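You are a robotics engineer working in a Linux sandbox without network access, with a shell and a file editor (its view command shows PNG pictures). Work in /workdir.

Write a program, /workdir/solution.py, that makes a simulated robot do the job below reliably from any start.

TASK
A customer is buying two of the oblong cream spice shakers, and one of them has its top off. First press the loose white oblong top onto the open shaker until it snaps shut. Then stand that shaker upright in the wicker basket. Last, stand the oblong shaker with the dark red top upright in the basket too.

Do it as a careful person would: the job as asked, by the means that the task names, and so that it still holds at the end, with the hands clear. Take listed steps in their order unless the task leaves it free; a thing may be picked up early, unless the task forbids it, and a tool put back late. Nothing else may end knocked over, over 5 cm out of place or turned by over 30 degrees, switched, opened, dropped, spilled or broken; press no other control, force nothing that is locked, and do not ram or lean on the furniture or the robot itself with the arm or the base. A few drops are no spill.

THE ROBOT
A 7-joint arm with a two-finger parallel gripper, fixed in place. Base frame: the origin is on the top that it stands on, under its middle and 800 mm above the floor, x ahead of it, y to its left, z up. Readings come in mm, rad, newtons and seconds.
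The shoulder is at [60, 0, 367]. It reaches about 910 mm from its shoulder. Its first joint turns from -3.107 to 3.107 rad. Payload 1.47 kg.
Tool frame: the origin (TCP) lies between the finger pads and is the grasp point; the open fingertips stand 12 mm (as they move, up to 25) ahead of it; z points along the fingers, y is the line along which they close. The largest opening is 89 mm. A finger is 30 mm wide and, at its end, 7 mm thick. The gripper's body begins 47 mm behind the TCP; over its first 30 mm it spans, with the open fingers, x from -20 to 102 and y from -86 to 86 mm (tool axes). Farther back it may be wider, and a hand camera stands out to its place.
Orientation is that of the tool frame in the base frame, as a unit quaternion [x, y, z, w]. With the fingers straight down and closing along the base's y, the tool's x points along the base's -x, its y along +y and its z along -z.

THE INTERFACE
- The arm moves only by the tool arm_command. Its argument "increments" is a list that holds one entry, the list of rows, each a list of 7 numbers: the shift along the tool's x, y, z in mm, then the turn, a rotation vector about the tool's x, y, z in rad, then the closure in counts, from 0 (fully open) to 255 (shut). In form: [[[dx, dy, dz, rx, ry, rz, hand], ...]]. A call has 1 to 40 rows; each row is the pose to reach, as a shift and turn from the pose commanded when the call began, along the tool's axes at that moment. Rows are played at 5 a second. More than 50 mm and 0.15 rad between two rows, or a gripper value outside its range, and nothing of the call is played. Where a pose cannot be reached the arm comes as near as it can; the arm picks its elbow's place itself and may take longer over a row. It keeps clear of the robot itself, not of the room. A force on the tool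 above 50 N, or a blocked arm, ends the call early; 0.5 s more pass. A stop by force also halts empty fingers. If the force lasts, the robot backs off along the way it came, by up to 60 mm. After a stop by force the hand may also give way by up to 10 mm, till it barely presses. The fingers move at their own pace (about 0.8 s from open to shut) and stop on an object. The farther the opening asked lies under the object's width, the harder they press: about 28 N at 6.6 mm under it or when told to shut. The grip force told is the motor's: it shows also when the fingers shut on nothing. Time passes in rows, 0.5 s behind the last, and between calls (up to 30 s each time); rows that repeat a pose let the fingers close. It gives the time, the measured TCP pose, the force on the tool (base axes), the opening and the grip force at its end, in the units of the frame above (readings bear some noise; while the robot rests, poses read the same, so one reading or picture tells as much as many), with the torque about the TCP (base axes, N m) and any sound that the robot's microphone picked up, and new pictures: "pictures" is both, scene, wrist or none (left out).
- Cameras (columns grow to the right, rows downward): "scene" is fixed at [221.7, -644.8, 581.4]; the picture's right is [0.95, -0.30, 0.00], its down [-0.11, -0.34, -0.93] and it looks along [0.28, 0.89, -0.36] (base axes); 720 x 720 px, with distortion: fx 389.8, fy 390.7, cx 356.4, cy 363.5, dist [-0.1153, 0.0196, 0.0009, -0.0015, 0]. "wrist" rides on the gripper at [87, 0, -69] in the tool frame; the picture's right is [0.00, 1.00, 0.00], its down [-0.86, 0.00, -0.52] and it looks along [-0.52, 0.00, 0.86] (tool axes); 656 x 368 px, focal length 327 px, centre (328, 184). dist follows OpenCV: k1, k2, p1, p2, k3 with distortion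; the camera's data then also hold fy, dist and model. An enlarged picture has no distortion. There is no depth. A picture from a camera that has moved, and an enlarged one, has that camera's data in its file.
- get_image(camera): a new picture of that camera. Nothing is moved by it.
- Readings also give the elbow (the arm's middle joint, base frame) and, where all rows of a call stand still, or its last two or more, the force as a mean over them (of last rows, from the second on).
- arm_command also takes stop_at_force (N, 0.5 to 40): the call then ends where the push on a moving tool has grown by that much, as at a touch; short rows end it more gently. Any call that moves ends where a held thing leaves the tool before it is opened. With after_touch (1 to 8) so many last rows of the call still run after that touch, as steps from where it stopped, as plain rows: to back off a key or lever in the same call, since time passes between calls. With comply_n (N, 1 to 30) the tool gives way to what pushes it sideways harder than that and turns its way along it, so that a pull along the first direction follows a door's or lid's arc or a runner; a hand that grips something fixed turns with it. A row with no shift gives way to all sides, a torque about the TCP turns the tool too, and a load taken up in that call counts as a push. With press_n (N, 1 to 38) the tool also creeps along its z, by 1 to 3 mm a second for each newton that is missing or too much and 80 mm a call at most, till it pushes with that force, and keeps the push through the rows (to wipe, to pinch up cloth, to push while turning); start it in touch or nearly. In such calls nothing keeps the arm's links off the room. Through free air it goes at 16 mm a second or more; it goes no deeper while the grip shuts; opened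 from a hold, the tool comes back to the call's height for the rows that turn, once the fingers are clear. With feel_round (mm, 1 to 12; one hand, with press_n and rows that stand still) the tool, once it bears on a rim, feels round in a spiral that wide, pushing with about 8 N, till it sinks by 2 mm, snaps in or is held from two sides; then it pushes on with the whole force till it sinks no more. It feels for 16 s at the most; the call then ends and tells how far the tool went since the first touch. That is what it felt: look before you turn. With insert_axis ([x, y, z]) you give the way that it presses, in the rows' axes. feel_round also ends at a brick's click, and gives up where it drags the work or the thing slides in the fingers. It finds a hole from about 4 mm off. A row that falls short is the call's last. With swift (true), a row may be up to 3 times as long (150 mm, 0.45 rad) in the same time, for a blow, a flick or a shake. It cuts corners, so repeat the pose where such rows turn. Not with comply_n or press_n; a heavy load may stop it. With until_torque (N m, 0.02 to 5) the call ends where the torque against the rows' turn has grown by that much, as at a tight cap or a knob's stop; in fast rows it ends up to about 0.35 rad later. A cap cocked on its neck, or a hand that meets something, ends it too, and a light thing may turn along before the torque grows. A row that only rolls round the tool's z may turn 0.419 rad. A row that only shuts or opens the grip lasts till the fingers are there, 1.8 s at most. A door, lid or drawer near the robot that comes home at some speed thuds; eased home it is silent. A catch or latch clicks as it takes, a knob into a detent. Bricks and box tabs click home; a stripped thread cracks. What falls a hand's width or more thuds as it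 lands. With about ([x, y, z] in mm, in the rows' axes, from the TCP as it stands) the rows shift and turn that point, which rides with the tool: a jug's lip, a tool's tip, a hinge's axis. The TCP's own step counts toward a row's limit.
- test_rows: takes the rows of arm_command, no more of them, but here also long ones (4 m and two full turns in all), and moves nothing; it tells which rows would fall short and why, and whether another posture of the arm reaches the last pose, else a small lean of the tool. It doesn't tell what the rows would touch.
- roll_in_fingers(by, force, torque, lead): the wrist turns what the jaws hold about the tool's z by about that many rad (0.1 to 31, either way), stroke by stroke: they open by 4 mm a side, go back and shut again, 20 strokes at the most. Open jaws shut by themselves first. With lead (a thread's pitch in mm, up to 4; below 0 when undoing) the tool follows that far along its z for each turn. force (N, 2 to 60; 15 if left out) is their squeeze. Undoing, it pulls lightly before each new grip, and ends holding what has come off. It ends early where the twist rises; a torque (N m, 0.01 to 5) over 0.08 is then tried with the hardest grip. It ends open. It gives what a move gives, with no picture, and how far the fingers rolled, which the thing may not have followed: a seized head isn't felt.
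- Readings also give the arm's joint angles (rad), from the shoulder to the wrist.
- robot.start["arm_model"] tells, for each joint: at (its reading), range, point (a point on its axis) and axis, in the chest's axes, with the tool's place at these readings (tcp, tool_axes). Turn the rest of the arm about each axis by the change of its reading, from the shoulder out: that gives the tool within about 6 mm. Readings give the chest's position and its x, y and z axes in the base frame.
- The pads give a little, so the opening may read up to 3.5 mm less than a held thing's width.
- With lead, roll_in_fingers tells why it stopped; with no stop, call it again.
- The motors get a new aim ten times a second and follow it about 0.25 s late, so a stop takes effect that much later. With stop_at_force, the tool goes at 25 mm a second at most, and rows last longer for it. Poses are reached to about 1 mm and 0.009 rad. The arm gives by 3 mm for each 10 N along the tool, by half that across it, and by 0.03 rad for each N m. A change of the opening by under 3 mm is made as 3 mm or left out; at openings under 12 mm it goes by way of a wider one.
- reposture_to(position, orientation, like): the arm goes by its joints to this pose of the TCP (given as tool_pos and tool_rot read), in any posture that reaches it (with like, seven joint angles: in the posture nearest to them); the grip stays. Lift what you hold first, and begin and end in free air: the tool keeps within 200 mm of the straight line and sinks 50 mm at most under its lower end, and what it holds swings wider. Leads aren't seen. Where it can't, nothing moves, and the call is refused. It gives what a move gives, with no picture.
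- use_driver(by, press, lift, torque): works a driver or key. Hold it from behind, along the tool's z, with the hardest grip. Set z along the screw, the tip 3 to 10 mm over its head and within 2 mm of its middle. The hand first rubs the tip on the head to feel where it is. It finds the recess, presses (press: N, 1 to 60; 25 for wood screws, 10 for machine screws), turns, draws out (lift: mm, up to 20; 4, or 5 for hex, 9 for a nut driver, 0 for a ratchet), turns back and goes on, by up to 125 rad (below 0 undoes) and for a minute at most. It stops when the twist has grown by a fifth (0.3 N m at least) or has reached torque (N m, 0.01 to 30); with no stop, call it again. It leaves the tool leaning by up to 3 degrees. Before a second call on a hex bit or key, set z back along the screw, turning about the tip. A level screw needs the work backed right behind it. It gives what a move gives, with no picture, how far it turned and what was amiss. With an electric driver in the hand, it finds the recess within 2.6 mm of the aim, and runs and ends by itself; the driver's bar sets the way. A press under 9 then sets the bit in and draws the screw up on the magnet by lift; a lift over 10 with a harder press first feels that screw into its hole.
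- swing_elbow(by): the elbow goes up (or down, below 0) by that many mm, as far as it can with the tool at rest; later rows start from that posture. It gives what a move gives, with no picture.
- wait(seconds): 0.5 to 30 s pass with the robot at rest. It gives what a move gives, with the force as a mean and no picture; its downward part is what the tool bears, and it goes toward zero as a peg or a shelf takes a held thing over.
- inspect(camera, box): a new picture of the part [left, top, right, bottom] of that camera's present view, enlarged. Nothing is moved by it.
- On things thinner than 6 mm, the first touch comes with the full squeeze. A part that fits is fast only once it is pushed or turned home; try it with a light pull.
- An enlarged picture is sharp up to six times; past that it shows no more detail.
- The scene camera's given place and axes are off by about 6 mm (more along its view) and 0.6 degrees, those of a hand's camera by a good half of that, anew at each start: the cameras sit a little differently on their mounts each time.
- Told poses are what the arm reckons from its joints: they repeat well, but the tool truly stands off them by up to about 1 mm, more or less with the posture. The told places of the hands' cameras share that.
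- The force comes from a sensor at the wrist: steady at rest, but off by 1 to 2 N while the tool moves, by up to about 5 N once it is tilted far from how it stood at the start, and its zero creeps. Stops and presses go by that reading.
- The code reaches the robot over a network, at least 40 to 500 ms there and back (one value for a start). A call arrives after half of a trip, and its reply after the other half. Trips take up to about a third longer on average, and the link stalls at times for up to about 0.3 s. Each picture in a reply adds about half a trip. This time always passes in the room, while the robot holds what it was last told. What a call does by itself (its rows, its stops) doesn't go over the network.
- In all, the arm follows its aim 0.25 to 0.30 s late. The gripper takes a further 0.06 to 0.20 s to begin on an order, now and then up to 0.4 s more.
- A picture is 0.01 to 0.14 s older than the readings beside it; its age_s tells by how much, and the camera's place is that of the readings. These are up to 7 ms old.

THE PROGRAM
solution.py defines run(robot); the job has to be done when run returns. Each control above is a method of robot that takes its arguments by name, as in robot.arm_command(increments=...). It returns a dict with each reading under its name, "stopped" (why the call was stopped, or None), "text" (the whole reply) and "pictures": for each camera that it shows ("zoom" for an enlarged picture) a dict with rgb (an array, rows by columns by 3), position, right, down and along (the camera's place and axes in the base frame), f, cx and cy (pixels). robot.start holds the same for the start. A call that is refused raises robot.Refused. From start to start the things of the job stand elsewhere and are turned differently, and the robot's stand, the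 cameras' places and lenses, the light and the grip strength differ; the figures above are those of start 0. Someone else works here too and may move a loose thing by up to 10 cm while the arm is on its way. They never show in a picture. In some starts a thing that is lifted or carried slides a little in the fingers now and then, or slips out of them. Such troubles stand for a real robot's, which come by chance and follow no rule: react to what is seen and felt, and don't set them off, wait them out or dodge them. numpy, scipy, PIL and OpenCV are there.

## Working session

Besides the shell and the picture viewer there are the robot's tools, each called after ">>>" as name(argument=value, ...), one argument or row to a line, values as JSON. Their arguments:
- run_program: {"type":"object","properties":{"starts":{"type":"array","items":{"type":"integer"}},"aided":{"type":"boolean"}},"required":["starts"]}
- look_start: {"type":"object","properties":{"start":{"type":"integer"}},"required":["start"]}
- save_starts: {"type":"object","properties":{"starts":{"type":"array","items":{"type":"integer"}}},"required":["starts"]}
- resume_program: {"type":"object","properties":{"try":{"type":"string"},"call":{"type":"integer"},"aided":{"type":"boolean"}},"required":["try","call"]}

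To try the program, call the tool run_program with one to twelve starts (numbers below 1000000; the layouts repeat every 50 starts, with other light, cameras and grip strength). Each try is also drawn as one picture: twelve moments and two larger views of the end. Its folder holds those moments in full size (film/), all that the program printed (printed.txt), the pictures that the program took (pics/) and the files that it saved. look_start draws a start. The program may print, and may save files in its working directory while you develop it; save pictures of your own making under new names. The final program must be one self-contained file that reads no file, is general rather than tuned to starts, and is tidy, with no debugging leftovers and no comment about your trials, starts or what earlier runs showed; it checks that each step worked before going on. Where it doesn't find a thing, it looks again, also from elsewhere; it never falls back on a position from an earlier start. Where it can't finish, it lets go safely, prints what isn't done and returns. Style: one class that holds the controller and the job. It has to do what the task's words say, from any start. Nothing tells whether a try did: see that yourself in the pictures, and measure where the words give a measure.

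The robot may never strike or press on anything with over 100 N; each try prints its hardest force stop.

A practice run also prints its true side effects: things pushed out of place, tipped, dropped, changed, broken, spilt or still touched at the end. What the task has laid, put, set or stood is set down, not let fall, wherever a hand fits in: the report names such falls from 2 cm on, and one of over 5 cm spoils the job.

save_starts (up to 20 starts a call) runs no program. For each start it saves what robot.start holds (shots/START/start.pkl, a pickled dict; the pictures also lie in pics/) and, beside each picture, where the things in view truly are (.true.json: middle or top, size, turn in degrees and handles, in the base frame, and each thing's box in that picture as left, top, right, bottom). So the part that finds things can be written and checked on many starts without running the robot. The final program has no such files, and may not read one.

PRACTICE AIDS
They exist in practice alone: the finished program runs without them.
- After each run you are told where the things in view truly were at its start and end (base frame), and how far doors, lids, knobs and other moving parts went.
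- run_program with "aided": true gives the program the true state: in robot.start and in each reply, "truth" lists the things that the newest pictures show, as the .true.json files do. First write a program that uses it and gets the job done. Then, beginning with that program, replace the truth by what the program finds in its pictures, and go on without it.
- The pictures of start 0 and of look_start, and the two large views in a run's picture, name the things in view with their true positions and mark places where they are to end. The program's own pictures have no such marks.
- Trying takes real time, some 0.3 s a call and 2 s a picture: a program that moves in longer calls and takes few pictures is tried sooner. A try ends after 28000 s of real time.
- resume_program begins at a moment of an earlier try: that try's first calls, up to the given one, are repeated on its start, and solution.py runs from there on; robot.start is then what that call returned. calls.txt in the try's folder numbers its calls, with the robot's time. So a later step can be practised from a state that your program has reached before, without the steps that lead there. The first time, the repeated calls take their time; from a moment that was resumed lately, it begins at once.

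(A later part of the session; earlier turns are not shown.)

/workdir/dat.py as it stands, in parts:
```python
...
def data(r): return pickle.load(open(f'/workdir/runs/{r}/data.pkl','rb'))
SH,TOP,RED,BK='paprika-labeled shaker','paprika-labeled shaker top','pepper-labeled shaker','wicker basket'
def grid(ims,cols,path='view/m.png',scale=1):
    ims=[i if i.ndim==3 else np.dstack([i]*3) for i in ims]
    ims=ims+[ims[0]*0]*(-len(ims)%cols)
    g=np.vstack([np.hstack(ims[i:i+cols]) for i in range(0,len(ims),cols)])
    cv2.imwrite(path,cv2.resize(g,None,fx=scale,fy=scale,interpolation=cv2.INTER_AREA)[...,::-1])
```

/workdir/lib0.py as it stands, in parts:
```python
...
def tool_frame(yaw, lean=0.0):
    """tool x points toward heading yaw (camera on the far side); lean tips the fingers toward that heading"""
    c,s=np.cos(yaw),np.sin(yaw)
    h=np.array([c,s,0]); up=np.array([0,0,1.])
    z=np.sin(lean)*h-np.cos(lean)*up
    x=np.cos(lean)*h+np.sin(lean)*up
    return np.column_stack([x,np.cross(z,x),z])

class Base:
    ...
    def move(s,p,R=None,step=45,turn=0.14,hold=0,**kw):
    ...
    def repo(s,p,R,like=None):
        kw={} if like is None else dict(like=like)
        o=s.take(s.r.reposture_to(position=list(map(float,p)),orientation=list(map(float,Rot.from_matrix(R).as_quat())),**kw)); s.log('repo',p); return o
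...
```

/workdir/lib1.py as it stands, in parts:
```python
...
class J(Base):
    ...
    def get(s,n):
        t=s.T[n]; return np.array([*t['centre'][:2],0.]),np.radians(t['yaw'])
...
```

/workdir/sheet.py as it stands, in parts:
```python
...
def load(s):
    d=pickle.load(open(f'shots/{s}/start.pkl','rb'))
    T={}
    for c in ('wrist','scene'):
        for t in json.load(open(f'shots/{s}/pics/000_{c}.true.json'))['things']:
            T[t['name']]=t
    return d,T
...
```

View /workdir/view/m.png

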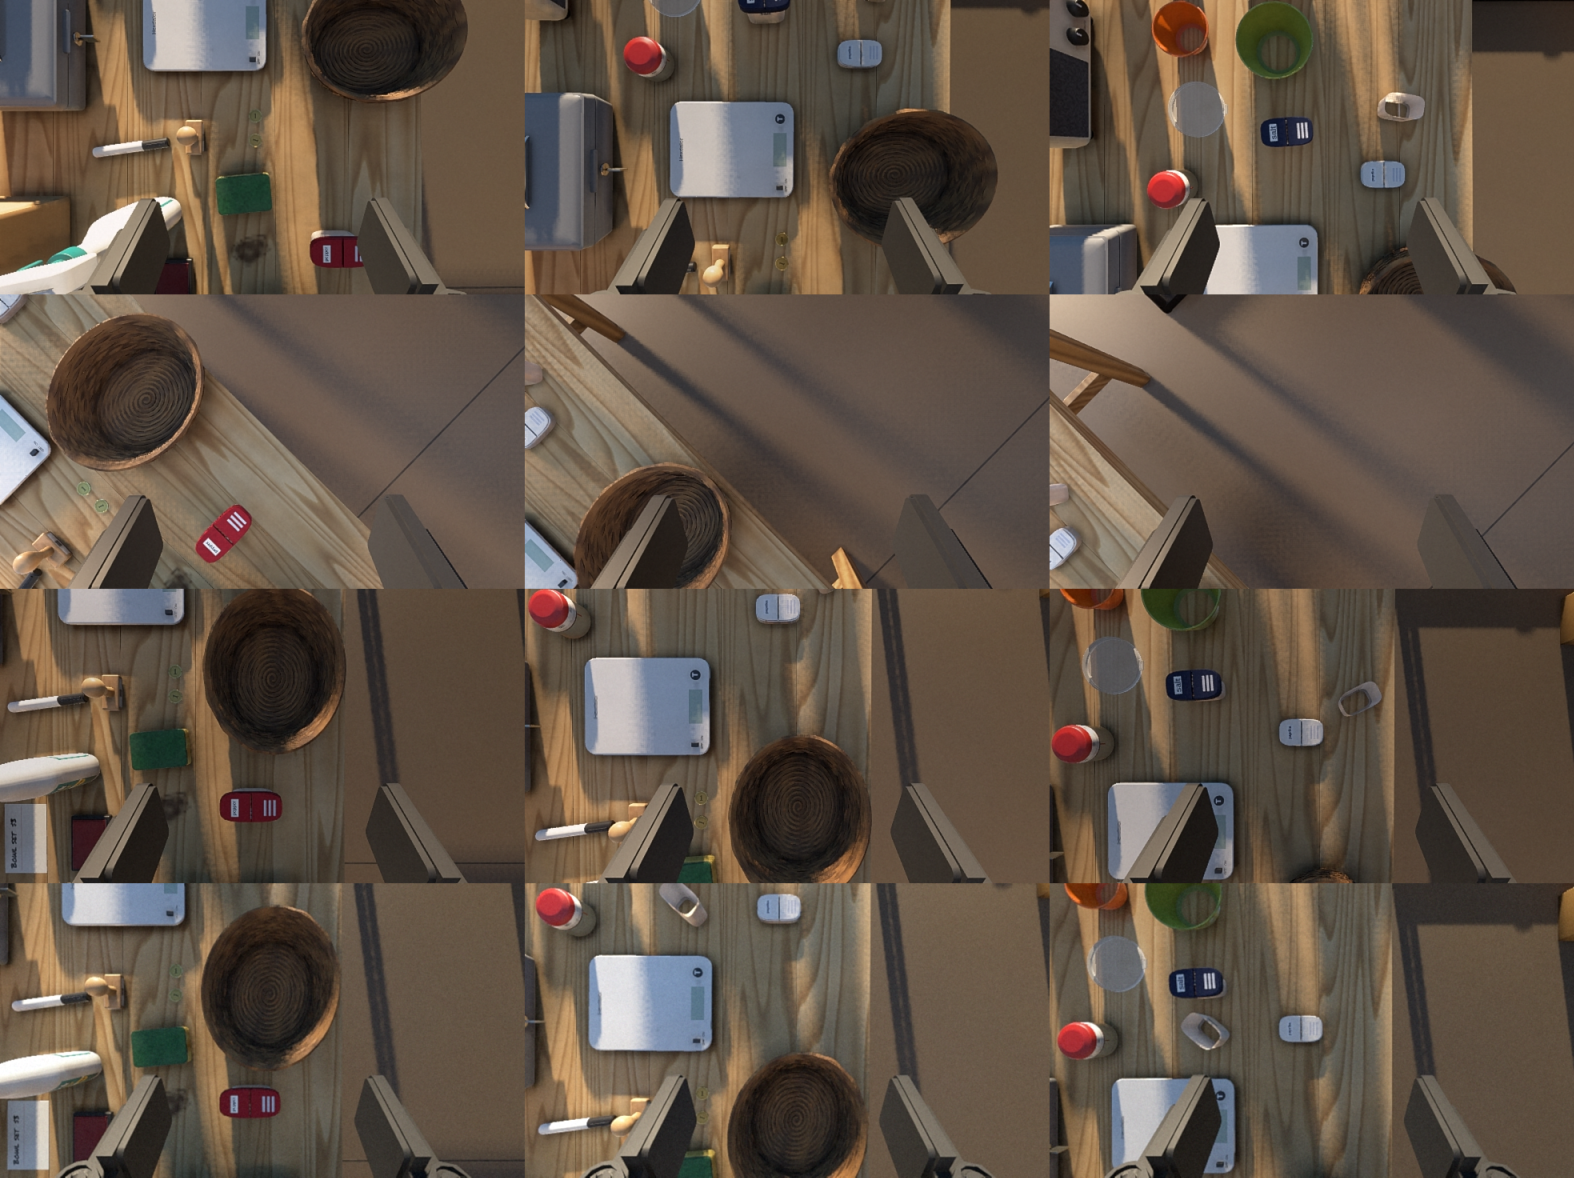

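```bash
cd /workdir; ls; cat lib0.py; cat dat.py
```

```text
dat.py
e1.py
e2.py
e3.py
e4.py
e5.py
fing.py
lib0.py
lib1.py
mont.py
pics
reach.py
runs
sheet.py
shots
solution.py
start0
survey.py
view
import numpy as np, cv2, pickle
from scipy.spatial.transform import Rotation as Rot

def tool_frame(yaw, lean=0.0):
    """tool x points toward heading yaw (camera on the far side); lean tips the fingers toward that heading"""
    c,s=np.cos(yaw),np.sin(yaw)
    h=np.array([c,s,0]); up=np.array([0,0,1.])
    z=np.sin(lean)*h-np.cos(lean)*up
    x=np.cos(lean)*h+np.sin(lean)*up
    return np.column_stack([x,np.cross(z,x),z])

class Base:
    def __init__(s,robot):
        s.r=robot; s.take(robot.start); s.hand=0; s.n=0
    def take(s,o):
        s.o=o; s.p=np.array(o['tool_pos']); s.R=Rot.from_quat(o['tool_rot']).as_matrix(); return o
    def move(s,p,R=None,step=45,turn=0.14,hold=0,**kw):
        R=s.R if R is None else R
        d=s.R.T@(np.array(p,float)-s.p); w=Rot.from_matrix(s.R.T@R).as_rotvec()
        n=int(max(1,np.ceil(np.linalg.norm(d)/step),np.ceil(np.linalg.norm(w)/turn)))
        rows=[[*map(float,d*k/n),*map(float,w*k/n),s.hand] for k in range(1,n+1)]
        rows+=[rows[-1]]*hold
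        o=s.take(s.r.arm_command(increments=[rows],**kw))
        s.log('move',np.round(p,1))
        return o
    def log(s,*a):
        o=s.o
        print(*a,'->',o['tool_pos'],o['tool_rot'],'F',o['ft_force'],'T',o['wrist_torque'],'w',o['gripper_width'],o['finger_force'],o['joint angles'],'STOP',o['stopped'])
    def grip(s,w,n=2):
        s.hand=float(np.clip((89-w)/89*255,0,255))
        o=s.take(s.r.arm_command(increments=[[[0,0,0,0,0,0,s.hand]]*n])); s.log('grip',w); return o
    def repo(s,p,R,like=None):
        kw={} if like is None else dict(like=like)
        o=s.take(s.r.reposture_to(position=list(map(float,p)),orientation=list(map(float,Rot.from_matrix(R).as_quat())),**kw)); s.log('repo',p); return o
    def pic(s,cam='wrist'):
        return s.r.get_image(camera=cam)['pictures'][cam]
    def zoom(s,pic,P,half,cam='wrist'):
        c=proj(pic,P)[0]; H,W=pic['rgb'].shape[:2]
        hx=half; hy=half*H/W
        box=[int(max(0,c[0]-hx)),int(max(0,c[1]-hy)),int(min(W,c[0]+hx)),int(min(H,c[1]+hy))]
        o=s.r.inspect(camera=cam,box=box); print('zoom',box,o['text'][:300])
        return o['pictures']['zoom']
def proj(p,P):
    P=np.atleast_2d(np.array(P,float))-p['position']
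    x=P@p['right']/(P@p['along']); y=P@p['down']/(P@p['along'])
    if 'dist' in p:
        k1,k2,p1,p2,k3=p['dist']; r=x*x+y*y; g=1+k1*r+k2*r*r+k3*r**3
        x,y=x*g+2*p1*x*y+p2*(r+2*x*x), y*g+p1*(r+2*y*y)+2*p2*x*y
    return np.stack([p['cx']+p['f']*x,p['cy']+p.get('fy',p['f'])*y],1)
def tip(w):
    y=35.465-(88.9-w)/2
    return 12+np.sqrt(55**2-y*y)-42.04
def truth(b,cam='both'):
    o=b.take(b.r.arm_command(increments=[[[0,0,0,0,0,0,b.hand]]],pictures=cam))
    T={t['name']:t for t in o['truth']}
    for k,t in T.items():
        if 'paprika' in k: print('   TRUTH',t)
    return T,o['pictures']
def extra(b):
    print('   TEXT',[l for l in b.o['text'].split('\n') if not l.startswith(('time','tool_','ft_','wrist_t','gripper_','finger_','joint','elbow','chest'))])
import pickle, glob, numpy as np, cv2
from lib0 import proj, tool_frame
RUNS=['009_start7']+[f'010_start{s}' for s in (30,18,5,8,12,20,24,1)]+['012_start33']
def data(r): return pickle.load(open(f'/workdir/runs/{r}/data.pkl','rb'))
SH,TOP,RED,BK='paprika-labeled shaker','paprika-labeled shaker top','pepper-labeled shaker','wicker basket'
def grid(ims,cols,path='view/m.png',scale=1):
    ims=[i if i.ndim==3 else np.dstack([i]*3) for i in ims]
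    ims=ims+[ims[0]*0]*(-len(ims)%cols)
    g=np.vstack([np.hstack(ims[i:i+cols]) for i in range(0,len(ims),cols)])
    cv2.imwrite(path,cv2.resize(g,None,fx=scale,fy=scale,interpolation=cv2.INTER_AREA)[...,::-1])
```

```bash
cd /workdir; cat e4.py; cat sheet.py; ls runs
```

```text
S=np.array([60,0,367.]); UP=np.array([0,0,1.])
def wd(p,R):
    z=R[:,2]; v=p-247*z-S; a=v@z
    return np.hypot(a,np.linalg.norm(v-a*z)-76)
def wrap(a,per=np.pi): return (a+per/2)%per-per/2
def radial(p): return np.arctan2(p[1],p[0]-60)
class J(Base):
    data=[]; T={}
    def log(s,*a):
        o=s.o
        print(*a,'->',o['tool_pos'],'F',o['ft_force'],'w',o['gripper_width'],o['finger_force'],np.round(o['joint angles'],2).tolist(),(o['stopped'] or '')[:110],[l for l in o['text'].split('\n') if not l.startswith(('time','tool_','ft_','wrist_t','gripper_','finger_','joint','elbow','chest','mean','stopped'))])
    def see(s,tag):
        o=s.r.get_image(camera='wrist'); T={t['name']:t for t in o['truth']}
        for k,t in T.items():
            if k in s.T and k!='coin' and np.linalg.norm(np.subtract(t['centre'],s.T[k]['centre']))>6 and 'flap' not in k: print('   CHANGED',k,s.T[k]['centre'],s.T[k].get('yaw'),'->',t['centre'],t.get('yaw'),t.get('tilt'))
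        s.T.update(T)
        s.data.append(dict(tag=tag,pic=o['pictures']['wrist'],p=s.p,R=s.R,w=s.o['gripper_width'],truth=dict(s.T),seen=list(T),keys=list(o)))
        pickle.dump(s.data,open('data.pkl','wb'))
    def get(s,n):
        t=s.T[n]; return np.array([*t['centre'][:2],0.]),np.radians(t['yaw'])
    def shift(s,d,step=20,**kw):
        return s.move(s.p+d,s.R,step=step,**kw)
    def travel(s,p,R,z=170):
        if s.p[2]<z-15: s.shift([0,0,z-s.p[2]],step=35)
        s.move([p[0],p[1],max(z,p[2])],R); s.move(p,R)
    def plan(s,c,yaw,size,zf,shorts=(0,),both=True):
        best=None; rad=radial(c)
        for k,w in ((0,size[1]),(1,size[0])):
            if w>80 or (k and not both): continue
            for dl in (0,0.15,-0.15,0.3,-0.3):
                h=rad+wrap(yaw+k*np.pi/2-rad)+dl
                for L in np.radians(np.arange(0,56,2.5)):
                    for sh in shorts:
                        R=tool_frame(h,L); p=c+[0,0,zf(w,L)]-sh*R[:,2]-max(0,sh-4)*0.6*R[:,0]
                        if wd(p,R)>641: continue
                        cost=L+0.2*k+3*abs(dl)+sh/25
                        if best is None or cost<best[0]: best=(cost,p,R,w,h,L,dl,sh)
        print('PLAN',best and (np.round(best[1]),best[3],np.round(np.degrees(best[4:7])),best[7]))
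        return best
    def pick(s,name,size,zf,shorts=(0,),both=True):
        for _ in range(3):
            c,yaw=s.get(name); g=s.plan(c,yaw,size,zf,shorts,both)
            _,p,R,w,h,L,dl,sh=g
            s.hand=0
            s.travel(p-70*R[:,2],R,z=150); s.see('hover '+name)
            if np.linalg.norm(s.get(name)[0]-c)<3: break
        if w<70: s.grip(w+24)
        s.move(p-25*R[:,2],R,step=20)
        s.move(p,R,step=10,stop_at_force=6); s.move(p,R)
        s.grip(w-12,3); s.see('held '+name)
        return g
    def overhead(s,c,tag,z=210):
        R=tool_frame(radial(c),0.545); p=c+[0,0,z]-R@[87,0,-69]
        if wd(p,R)>635:
            R=tool_frame(radial(c),0.8); p=c+[0,0,z]-R@[87,0,-69]-0.25*z*np.array([np.cos(radial(c)),np.sin(radial(c)),0])
        s.travel(p,R,z=150); s.see(tag)
    def spot(s,c):
        bc,by=s.get('wicker basket'); best=None
        for x in range(300,800,10):
            for y in range(-300,600,10):
                q=np.array([x,y,0.])
                if np.hypot(x-60,y)>690: continue
                e=Rot.from_euler('z',-by).apply(q-bc); k=np.hypot(e[0]/131,e[1]/106.5); cl=np.linalg.norm(e)*(1-1/max(k,1e-3))
                t=s.T['kitchen scale']; e=np.abs(Rot.from_euler('z',-t['yaw'],degrees=True).apply(q-t['centre'])[:2])-[85,110]
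                cl=min(cl,np.linalg.norm(np.maximum(e,0))+15,np.linalg.norm(q-s.get(TOP)[0])-25)
                r,ry=s.get(RED); e=Rot.from_euler('z',-ry-np.pi/2).apply(q-r); cl=min(cl,e[1]+160+20)
                cost=np.linalg.norm(q-c)-5*min(cl,80)
                if best is None or cost<best[0]: best=(cost,q,cl)
        print('SPOT',best); return best[1]
    def basket(s,name,size,side):
        g=s.pick(name,size,lambda w,L:tip(w)+47,both=False)
        z0=s.p[2]
        s.shift([0,0,40]); s.see('lifted '+name); s.shift([0,0,70])
        bc,by=s.get('wicker basket')
        ax=np.array([np.cos(by),np.sin(by),0]); ax*=np.sign(ax@(s.get(TOP)[0]-s.get(RED)[0])) if side>0 else 1
        if side>0: s.ax=ax
        q=bc+side*42*s.ax; R=tool_frame(radial(q)+wrap(by+np.pi/2-radial(q)),g[5])
        s.move(q+[0,0,z0+110],R); s.see('over basket')
        s.move(q+[0,0,z0+25],R,step=20); s.move(q+[0,0,z0],R,step=4,stop_at_force=4)
        s.grip(62); s.shift([0,0,110]); s.hand=0; s.move(s.p+[0,0,30]); s.see('placed '+name)
SH,TOP,RED='paprika-labeled shaker','paprika-labeled shaker top','pepper-labeled shaker'
def run(robot):
    b=J(robot)
    b.T.update({t['name']:t for t in robot.start['truth']})
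    b.shift([0,0,410-b.p[2]],step=45)
    b.repo([420,0,400],tool_frame(0,0.545),like=[0,-0.7,0,2.6,0,0.6,0])
    for h,d in ((0,290),(0,520),(0,740),(0.6,700)):
        b.move([60+d*np.cos(h),d*np.sin(h),376],tool_frame(h,0.545)); b.see('survey')
    b.overhead(b.get(TOP)[0],'over top',z=260)
    b.overhead(b.get(SH)[0],'over open',z=260)
    c,yaw=b.get(SH)
    if np.hypot(c[0]-60,c[1])>690 or abs(wrap(yaw+np.pi/2-radial(c)))>1.1:
        g=b.pick(SH,(64,39),lambda w,L:59,shorts=(3,7,11,15))
        off=b.R.T@(b.get(SH)[0]-b.p); rel=b.get(SH)[1]-g[4]
        q=b.spot(b.get(SH)[0]); h=radial(q)+wrap(np.pi/2-rel)*0.5
        R=tool_frame(h,g[5]); p=q-R@off
        b.shift([0,0,24]); b.move(p+[0,0,24],R,step=25); b.see('carried')
        b.move(p+[0,0,8],R); b.move(p-[0,0,4],R,step=3,stop_at_force=3)
        b.grip(min(89,g[3]+24)); b.shift(-20*R[:,2]+[0,0,60]); b.hand=0
        b.overhead(q,'over open',z=260)
    g=b.pick(TOP,(78,47),lambda w,L:tip(w)*np.cos(L)+15*np.sin(L)+1.5)
    b.shift([0,0,80]); b.see('lifted top')
    t=b.T[TOP]; off=b.R.T@(np.array([*t['centre'][:2],t['foot_top_z'][0]])-b.p); rel=np.radians(t['yaw'])-g[4]
    c,yaw=b.get(SH); h=radial(c)+wrap(yaw-rel-radial(c)); R=tool_frame(h,g[5]); p=c+[0,0,52]-R@off
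    H=np.array([np.cos(h),np.sin(h),0])
    b.move(p+[0,0,32]-55*H,R); b.move(p+[0,0,32]-55*H,R); b.see('aim')
    b.move(p+[0,0,16],R,step=20); b.move(p+[0,0,16],R); b.see('above rim')
    b.move(p-[0,0,5],R,step=3,stop_at_force=5)
    b.grip(89); b.shift([0,0,60]); b.see('seated')
    c,yaw=b.get(TOP); R=tool_frame(radial(c)+wrap(yaw-radial(c)),0)
    b.hand=255; b.move(c+[0,0,135],R); b.move(c+[0,0,100],R); b.move(c+[0,0,80],R,step=3,stop_at_force=4)
    for f in (20,29,38):
        b.take(robot.arm_command(increments=[[[0,0,0,0,0,0,b.hand]]*6],press_n=f,comply_n=2)); b.log('press',f)
        if 'snap' in b.o['text']: break
    b.shift([0,0,60]); b.hand=0
    b.overhead(b.get('wicker basket')[0],'basket',z=380)
    b.basket(TOP,(78,47),1)
    b.overhead(b.get('wicker basket')[0],'basket',z=380)
    b.basket(RED,(100,47),-1)
    b.overhead(b.get('wicker basket')[0],'basket',z=380)
import pickle, json, numpy as np, cv2, sys
def load(s):
    d=pickle.load(open(f'shots/{s}/start.pkl','rb'))
    T={}
    for c in ('wrist','scene'):
        for t in json.load(open(f'shots/{s}/pics/000_{c}.true.json'))['things']:
            T[t['name']]=t
    return d,T
def proj(p,P):
    P=np.atleast_2d(np.array(P,float))-p['position']
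    x=P@p['right']/(P@p['along']); y=P@p['down']/(P@p['along'])
    if 'dist' in p:
        k1,k2,p1,p2,k3=p['dist']; r=x*x+y*y; g=1+k1*r+k2*r*r+k3*r**3
        x,y=x*g+2*p1*x*y+p2*(r+2*x*x), y*g+p1*(r+2*y*y)+2*p2*x*y
    return np.stack([p['cx']+p['f']*x,p['cy']+p.get('fy',p['f'])*y],1)
if __name__=='__main__':
    for k in range(4):
        ims=[]
        for s in range(k*10,k*10+10):
            d,T=load(s); p=d['pictures']['scene']
            c=proj(p,(np.array(T['paprika-labeled shaker']['centre'])+T['wicker basket']['centre'])/2)[0]
            im=cv2.getRectSubPix(p['rgb'],(320,200),tuple(c))
            im=cv2.resize(im,None,fx=2,fy=2,interpolation=cv2.INTER_CUBIC)
            cv2.putText(im,str(s),(5,25),0,1,(255,255,0),2)
            ims.append(im)
        ims+= [ims[0]*0]*2
        cv2.imwrite(f'view/sheet{k}.png',np.vstack([np.hstack(ims[i:i+3]) for i in range(0,12,3)])[...,::-1])
002_start1
004_start30
005_start0
006_start33
007_start33
008_start7
009_start7
010_start1
010_start12
010_start18
010_start20
010_start24
010_start30
010_start5
010_start8
011_start33
012_start33
```

```bash
cd /workdir; cat > v1.py <<'E'
from dat import *
ims=[]
for r in ['009_start7','010_start30','010_start5']:
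    D=data(r)
    print(r,[d['tag'] for d in D])
    for t in ('over top','over open','aim'):
        d=[d for d in D if d['tag']==t][0]; ims.append(d['pic']['rgb'])
grid(ims,3)
E
python3 v1.py; cat fing.py | head -40
```

```text
009_start7 ['survey', 'survey', 'survey', 'survey', 'over top', 'over open', 'hover paprika-labeled shaker', 'held paprika-labeled shaker', 'carried', 'over open', 'hover paprika-labeled shaker top', 'held paprika-labeled shaker top', 'lifted top', 'aim', 'above rim', 'seated', 'basket', 'hover paprika-labeled shaker top', 'held paprika-labeled shaker top', 'lifted paprika-labeled shaker top', 'over basket', 'placed paprika-labeled shaker top', 'basket', 'hover pepper-labeled shaker', 'held pepper-labeled shaker', 'lifted pepper-labeled shaker', 'over basket', 'placed pepper-labeled shaker', 'basket']
010_start30 ['survey', 'survey', 'survey', 'survey', 'over top', 'over open', 'hover paprika-labeled shaker', 'held paprika-labeled shaker', 'carried', 'over open', 'hover paprika-labeled shaker top', 'held paprika-labeled shaker top', 'lifted top', 'aim', 'above rim', 'seated', 'basket', 'hover paprika-labeled shaker top', 'held paprika-labeled shaker top', 'lifted paprika-labeled shaker top', 'over basket', 'placed paprika-labeled shaker top', 'basket', 'hover pepper-labeled shaker', 'held pepper-labeled shaker', 'lifted pepper-labeled shaker', 'over basket', 'placed pepper-labeled shaker', 'basket']
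010_start5 ['survey', 'survey', 'survey', 'survey', 'over top', 'over open', 'hover paprika-labeled shaker', 'held paprika-labeled shaker', 'carried', 'over open', 'hover paprika-labeled shaker top', 'held paprika-labeled shaker top', 'lifted top', 'aim', 'above rim', 'seated', 'basket', 'hover paprika-labeled shaker top', 'held paprika-labeled shaker top', 'lifted paprika-labeled shaker top', 'over basket', 'placed paprika-labeled shaker top', 'basket', 'hover pepper-labeled shaker', 'held pepper-labeled shaker', 'lifted pepper-labeled shaker', 'over basket', 'placed pepper-labeled shaker', 'basket']
from sheet import *
ims=[];allim=[]
C=np.array([87,0,-69.])
for s in range(40):
    d,T=load(s); p=d['pictures']['wrist']; allim.append(p['rgb'])
    if s<8:
        from scipy.spatial.transform import Rotation as Rot
        R=Rot.from_quat(d['tool_rot']).as_matrix()
        print(R.T@(p['position']-d['tool_pos']), R.T@p['along'])
        im=cv2.resize(p['rgb'][228:,100:600],None,fx=2,fy=2,interpolation=cv2.INTER_CUBIC)
        for sg in (-1,1):
            for x,y,z in [(15,44.45,12),(-15,44.45,12),(15,51.45,12),(15,44.45,-20)]:
                q=proj(p,d['tool_pos']+R@[x,sg*y,z])[0]
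                cv2.circle(im,(int((q[0]-100)*2),int((q[1]-228)*2)),3,(0,255,0),-1)
        ims.append(im)
cv2.imwrite('view/m.png',np.vstack([np.hstack(ims[i:i+2]) for i in range(0,8,2)])[...,::-1])
```

View /workdir/view/m.png

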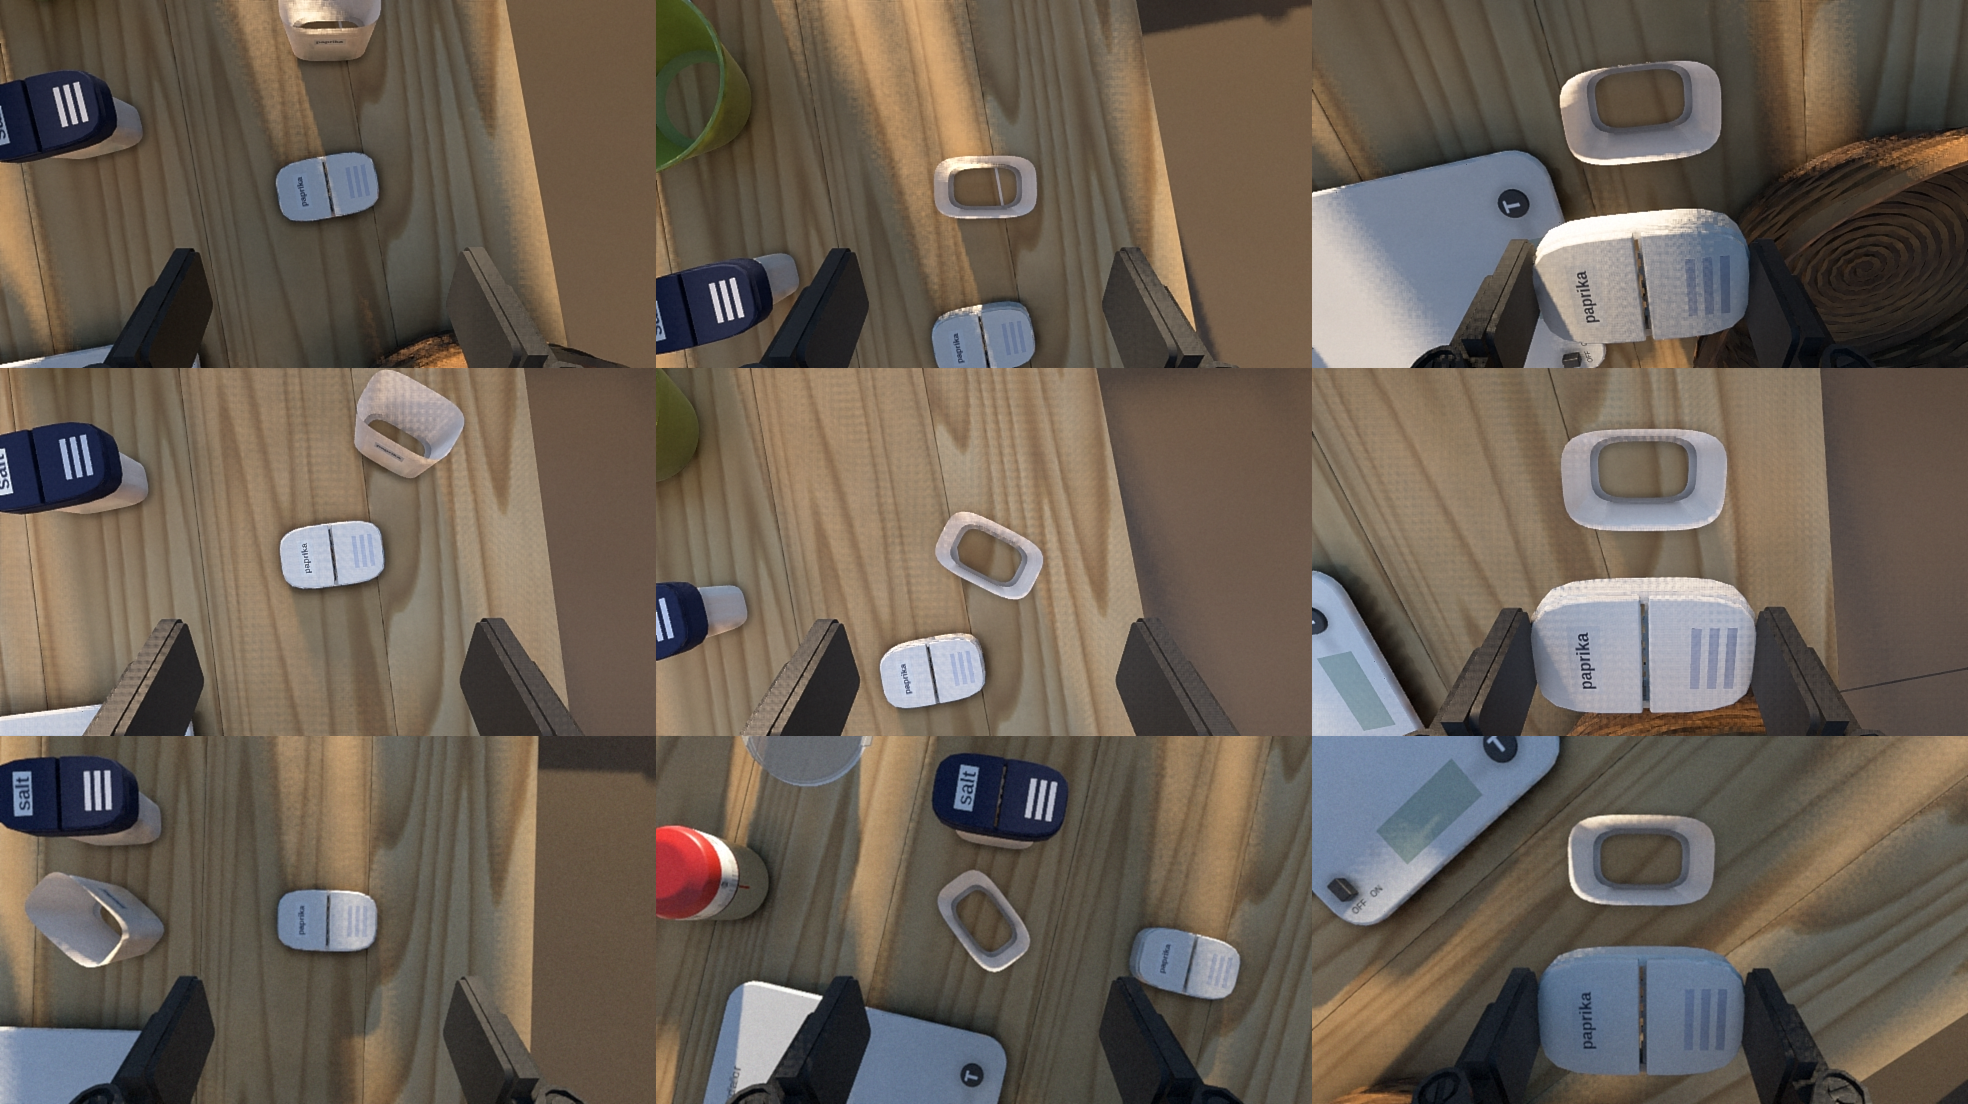

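```bash
cd /workdir; cat > v2.py <<'E'
from sheet import *
from dat import grid,SH,TOP,RED,BK
ims=[]
d,T=load(0)
for k,t in T.items(): print(k,t['centre'],t.get('size'),t.get('foot_top_z'))
for s in range(40):
    d,T=load(s); im=np.full((300,300,3),255,np.uint8)
    px=lambda p:(int((700-p[1])*.27),int((1150-p[0])*.27))
    cv2.circle(im,px((60,0)),int(705*.27),(0,200,0),1)
    for k,t in T.items():
        if 'size' not in t or 'flap' in k or max(t['size'][:2])>400: continue
        a=np.radians(t.get('yaw',0)); R=np.array([[np.cos(a),-np.sin(a)],[np.sin(a),np.cos(a)]])
        q=np.array([[1,1],[1,-1],[-1,-1],[-1,1]])/2 if k!=BK else np.array([[np.cos(u),np.sin(u)] for u in np.arange(0,6.28,.2)])/2
        P=np.array([px(R@(v*t['size'][:2])+t['centre'][:2]) for v in q])
        h=t['foot_top_z'][1] if 'foot_top_z' in t else 0
        cv2.fillPoly(im,[P],{SH:(255,160,0),TOP:(0,160,255),RED:(200,0,0),BK:(120,80,30)}.get(k,(60,60,60) if h>35 else (190,190,190)))
    cv2.putText(im,str(s),(3,20),0,.7,(0,0,0),2); im[0]=im[:,0]=0; ims.append(im)
grid(ims,8,scale=.82)
E
python3 v2.py
```

```text
paprika-labeled shaker [819.0, 143.0, 30.0] [64.0, 39.0, 60.0] [0.0, 60.0]
wicker basket [459.0, -37.0, 41.0] [262.0, 213.0, 82.0] [0.0, 82.0]
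pepper-labeled shaker [270.0, 20.0, 30.0] [82.0, 39.0, 60.0] [0.0, 60.0]
pepper-labeled shaker flap [270.0, -4.0, 65.0] None None
pepper-labeled shaker top [270.0, 20.0, 59.0] [100.0, 47.0, 15.0] [51.0, 66.0]
```

View /workdir/view/m.png

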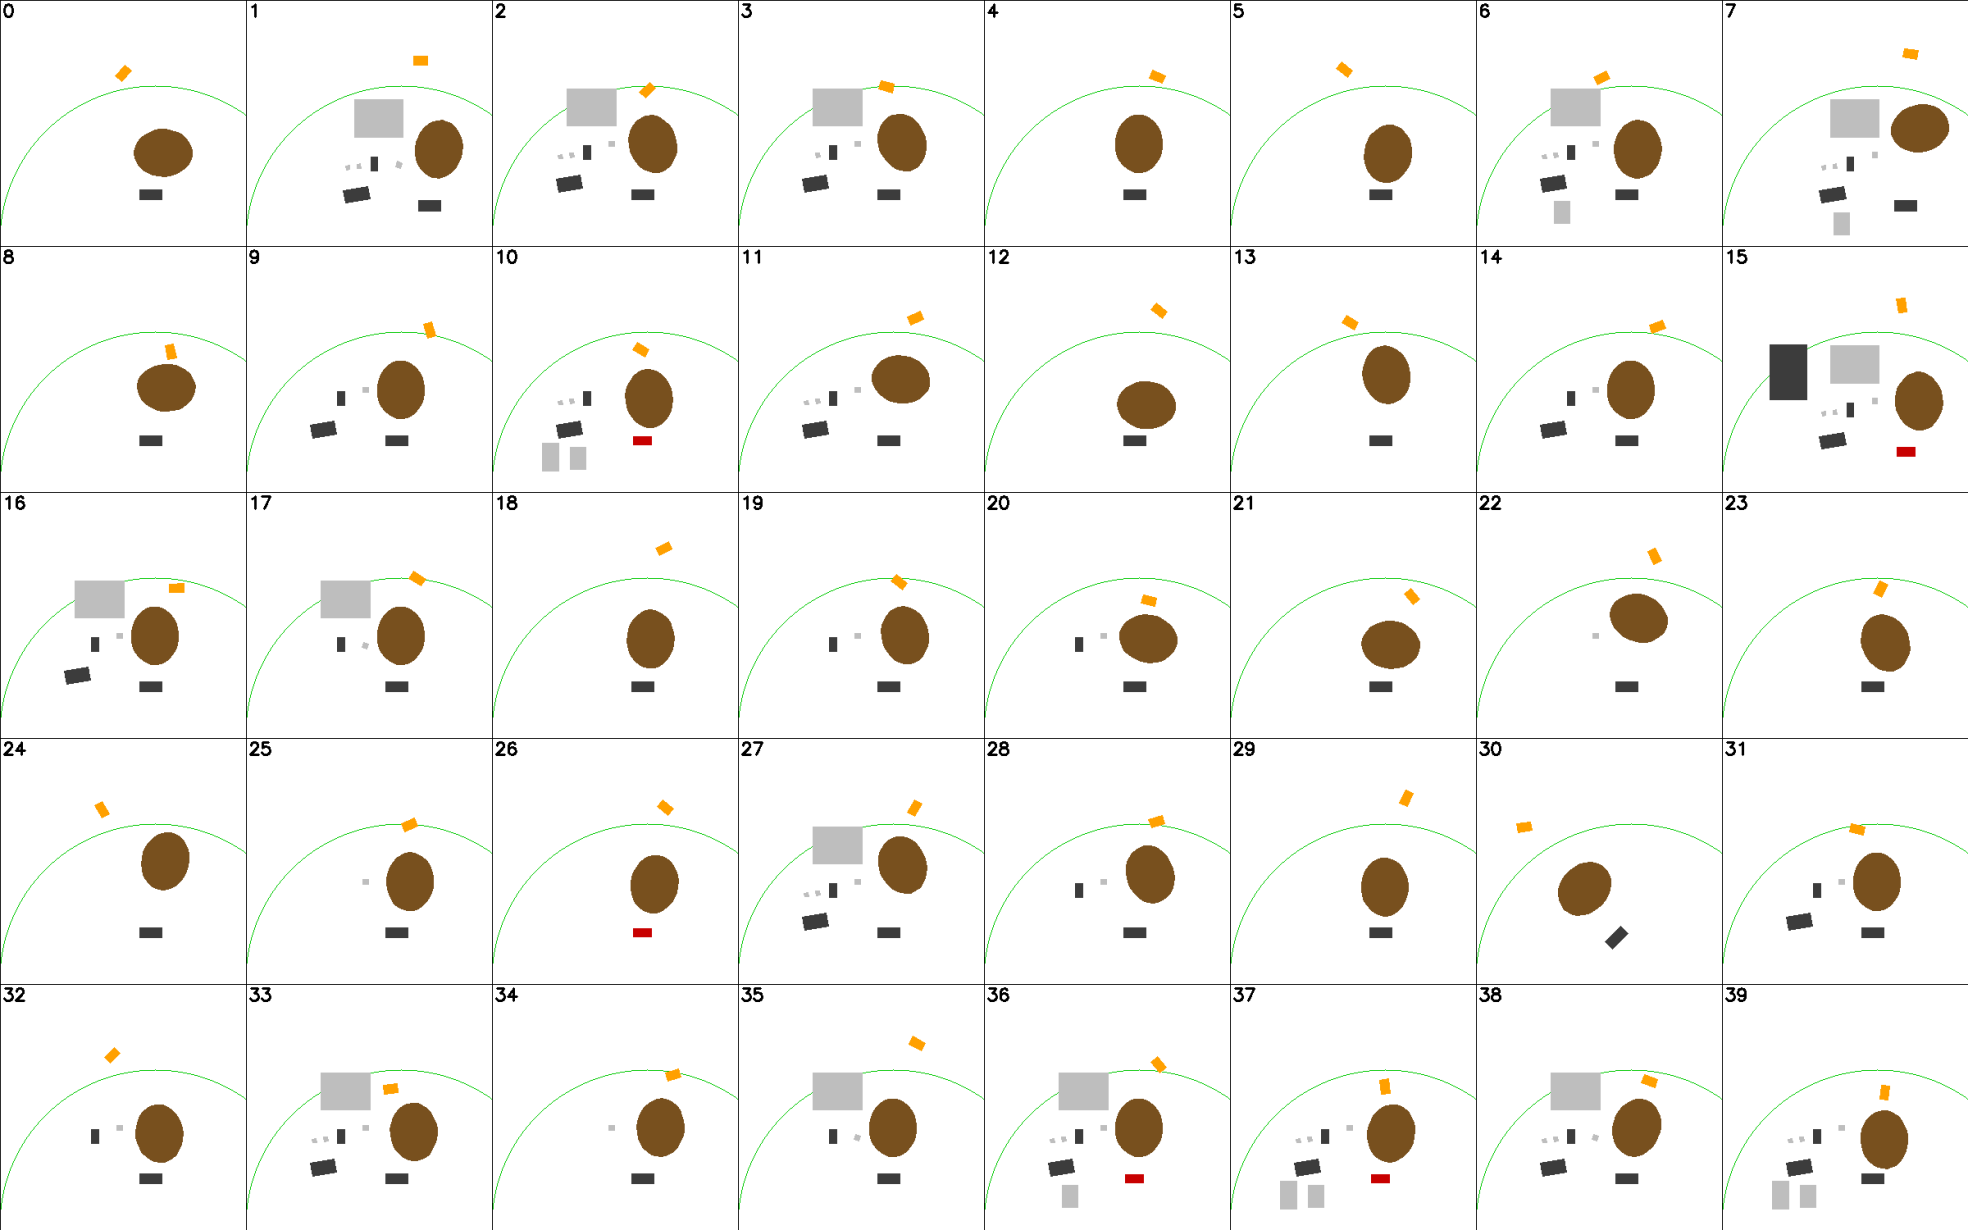

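```bash
cd /workdir; cat > e6.py <<'E'
def run(robot):
    b=Base(robot); b.log=lambda *a:None; D=[]; T={t['name']:t for t in robot.start['truth']}
    b.move([b.p[0],b.p[1],410])
    b.repo([420,0,400],tool_frame(0,0.545),like=[0,-0.7,0,2.6,0,0.6,0])
    red=T.get('pepper-labeled shaker top') or T['pepper-labeled shaker']
    hs=(0,0.35,-0.35) if abs(red['centre'][1]-64)>20 else (0,0.35,0.7,1.05)
    for i,h in enumerate(hs):
        for d in (320,530,730)[::1 if i%2==0 else -1]:
            b.move([60+d*np.cos(h),d*np.sin(h),376],tool_frame(h,0.545),hold=2)
            o=robot.get_image(camera='wrist'); T.update({t['name']:t for t in o['truth']})
            D.append(dict(tag='survey',pic=o['pictures']['wrist'],p=b.p,R=b.R,w=b.o['gripper_width'],truth=dict(T),seen=[t['name'] for t in o['truth']]))
    pickle.dump(D,open('data.pkl','wb'))
E
cat lib0.py e6.py > solution.py
```

```text
(no output)
```

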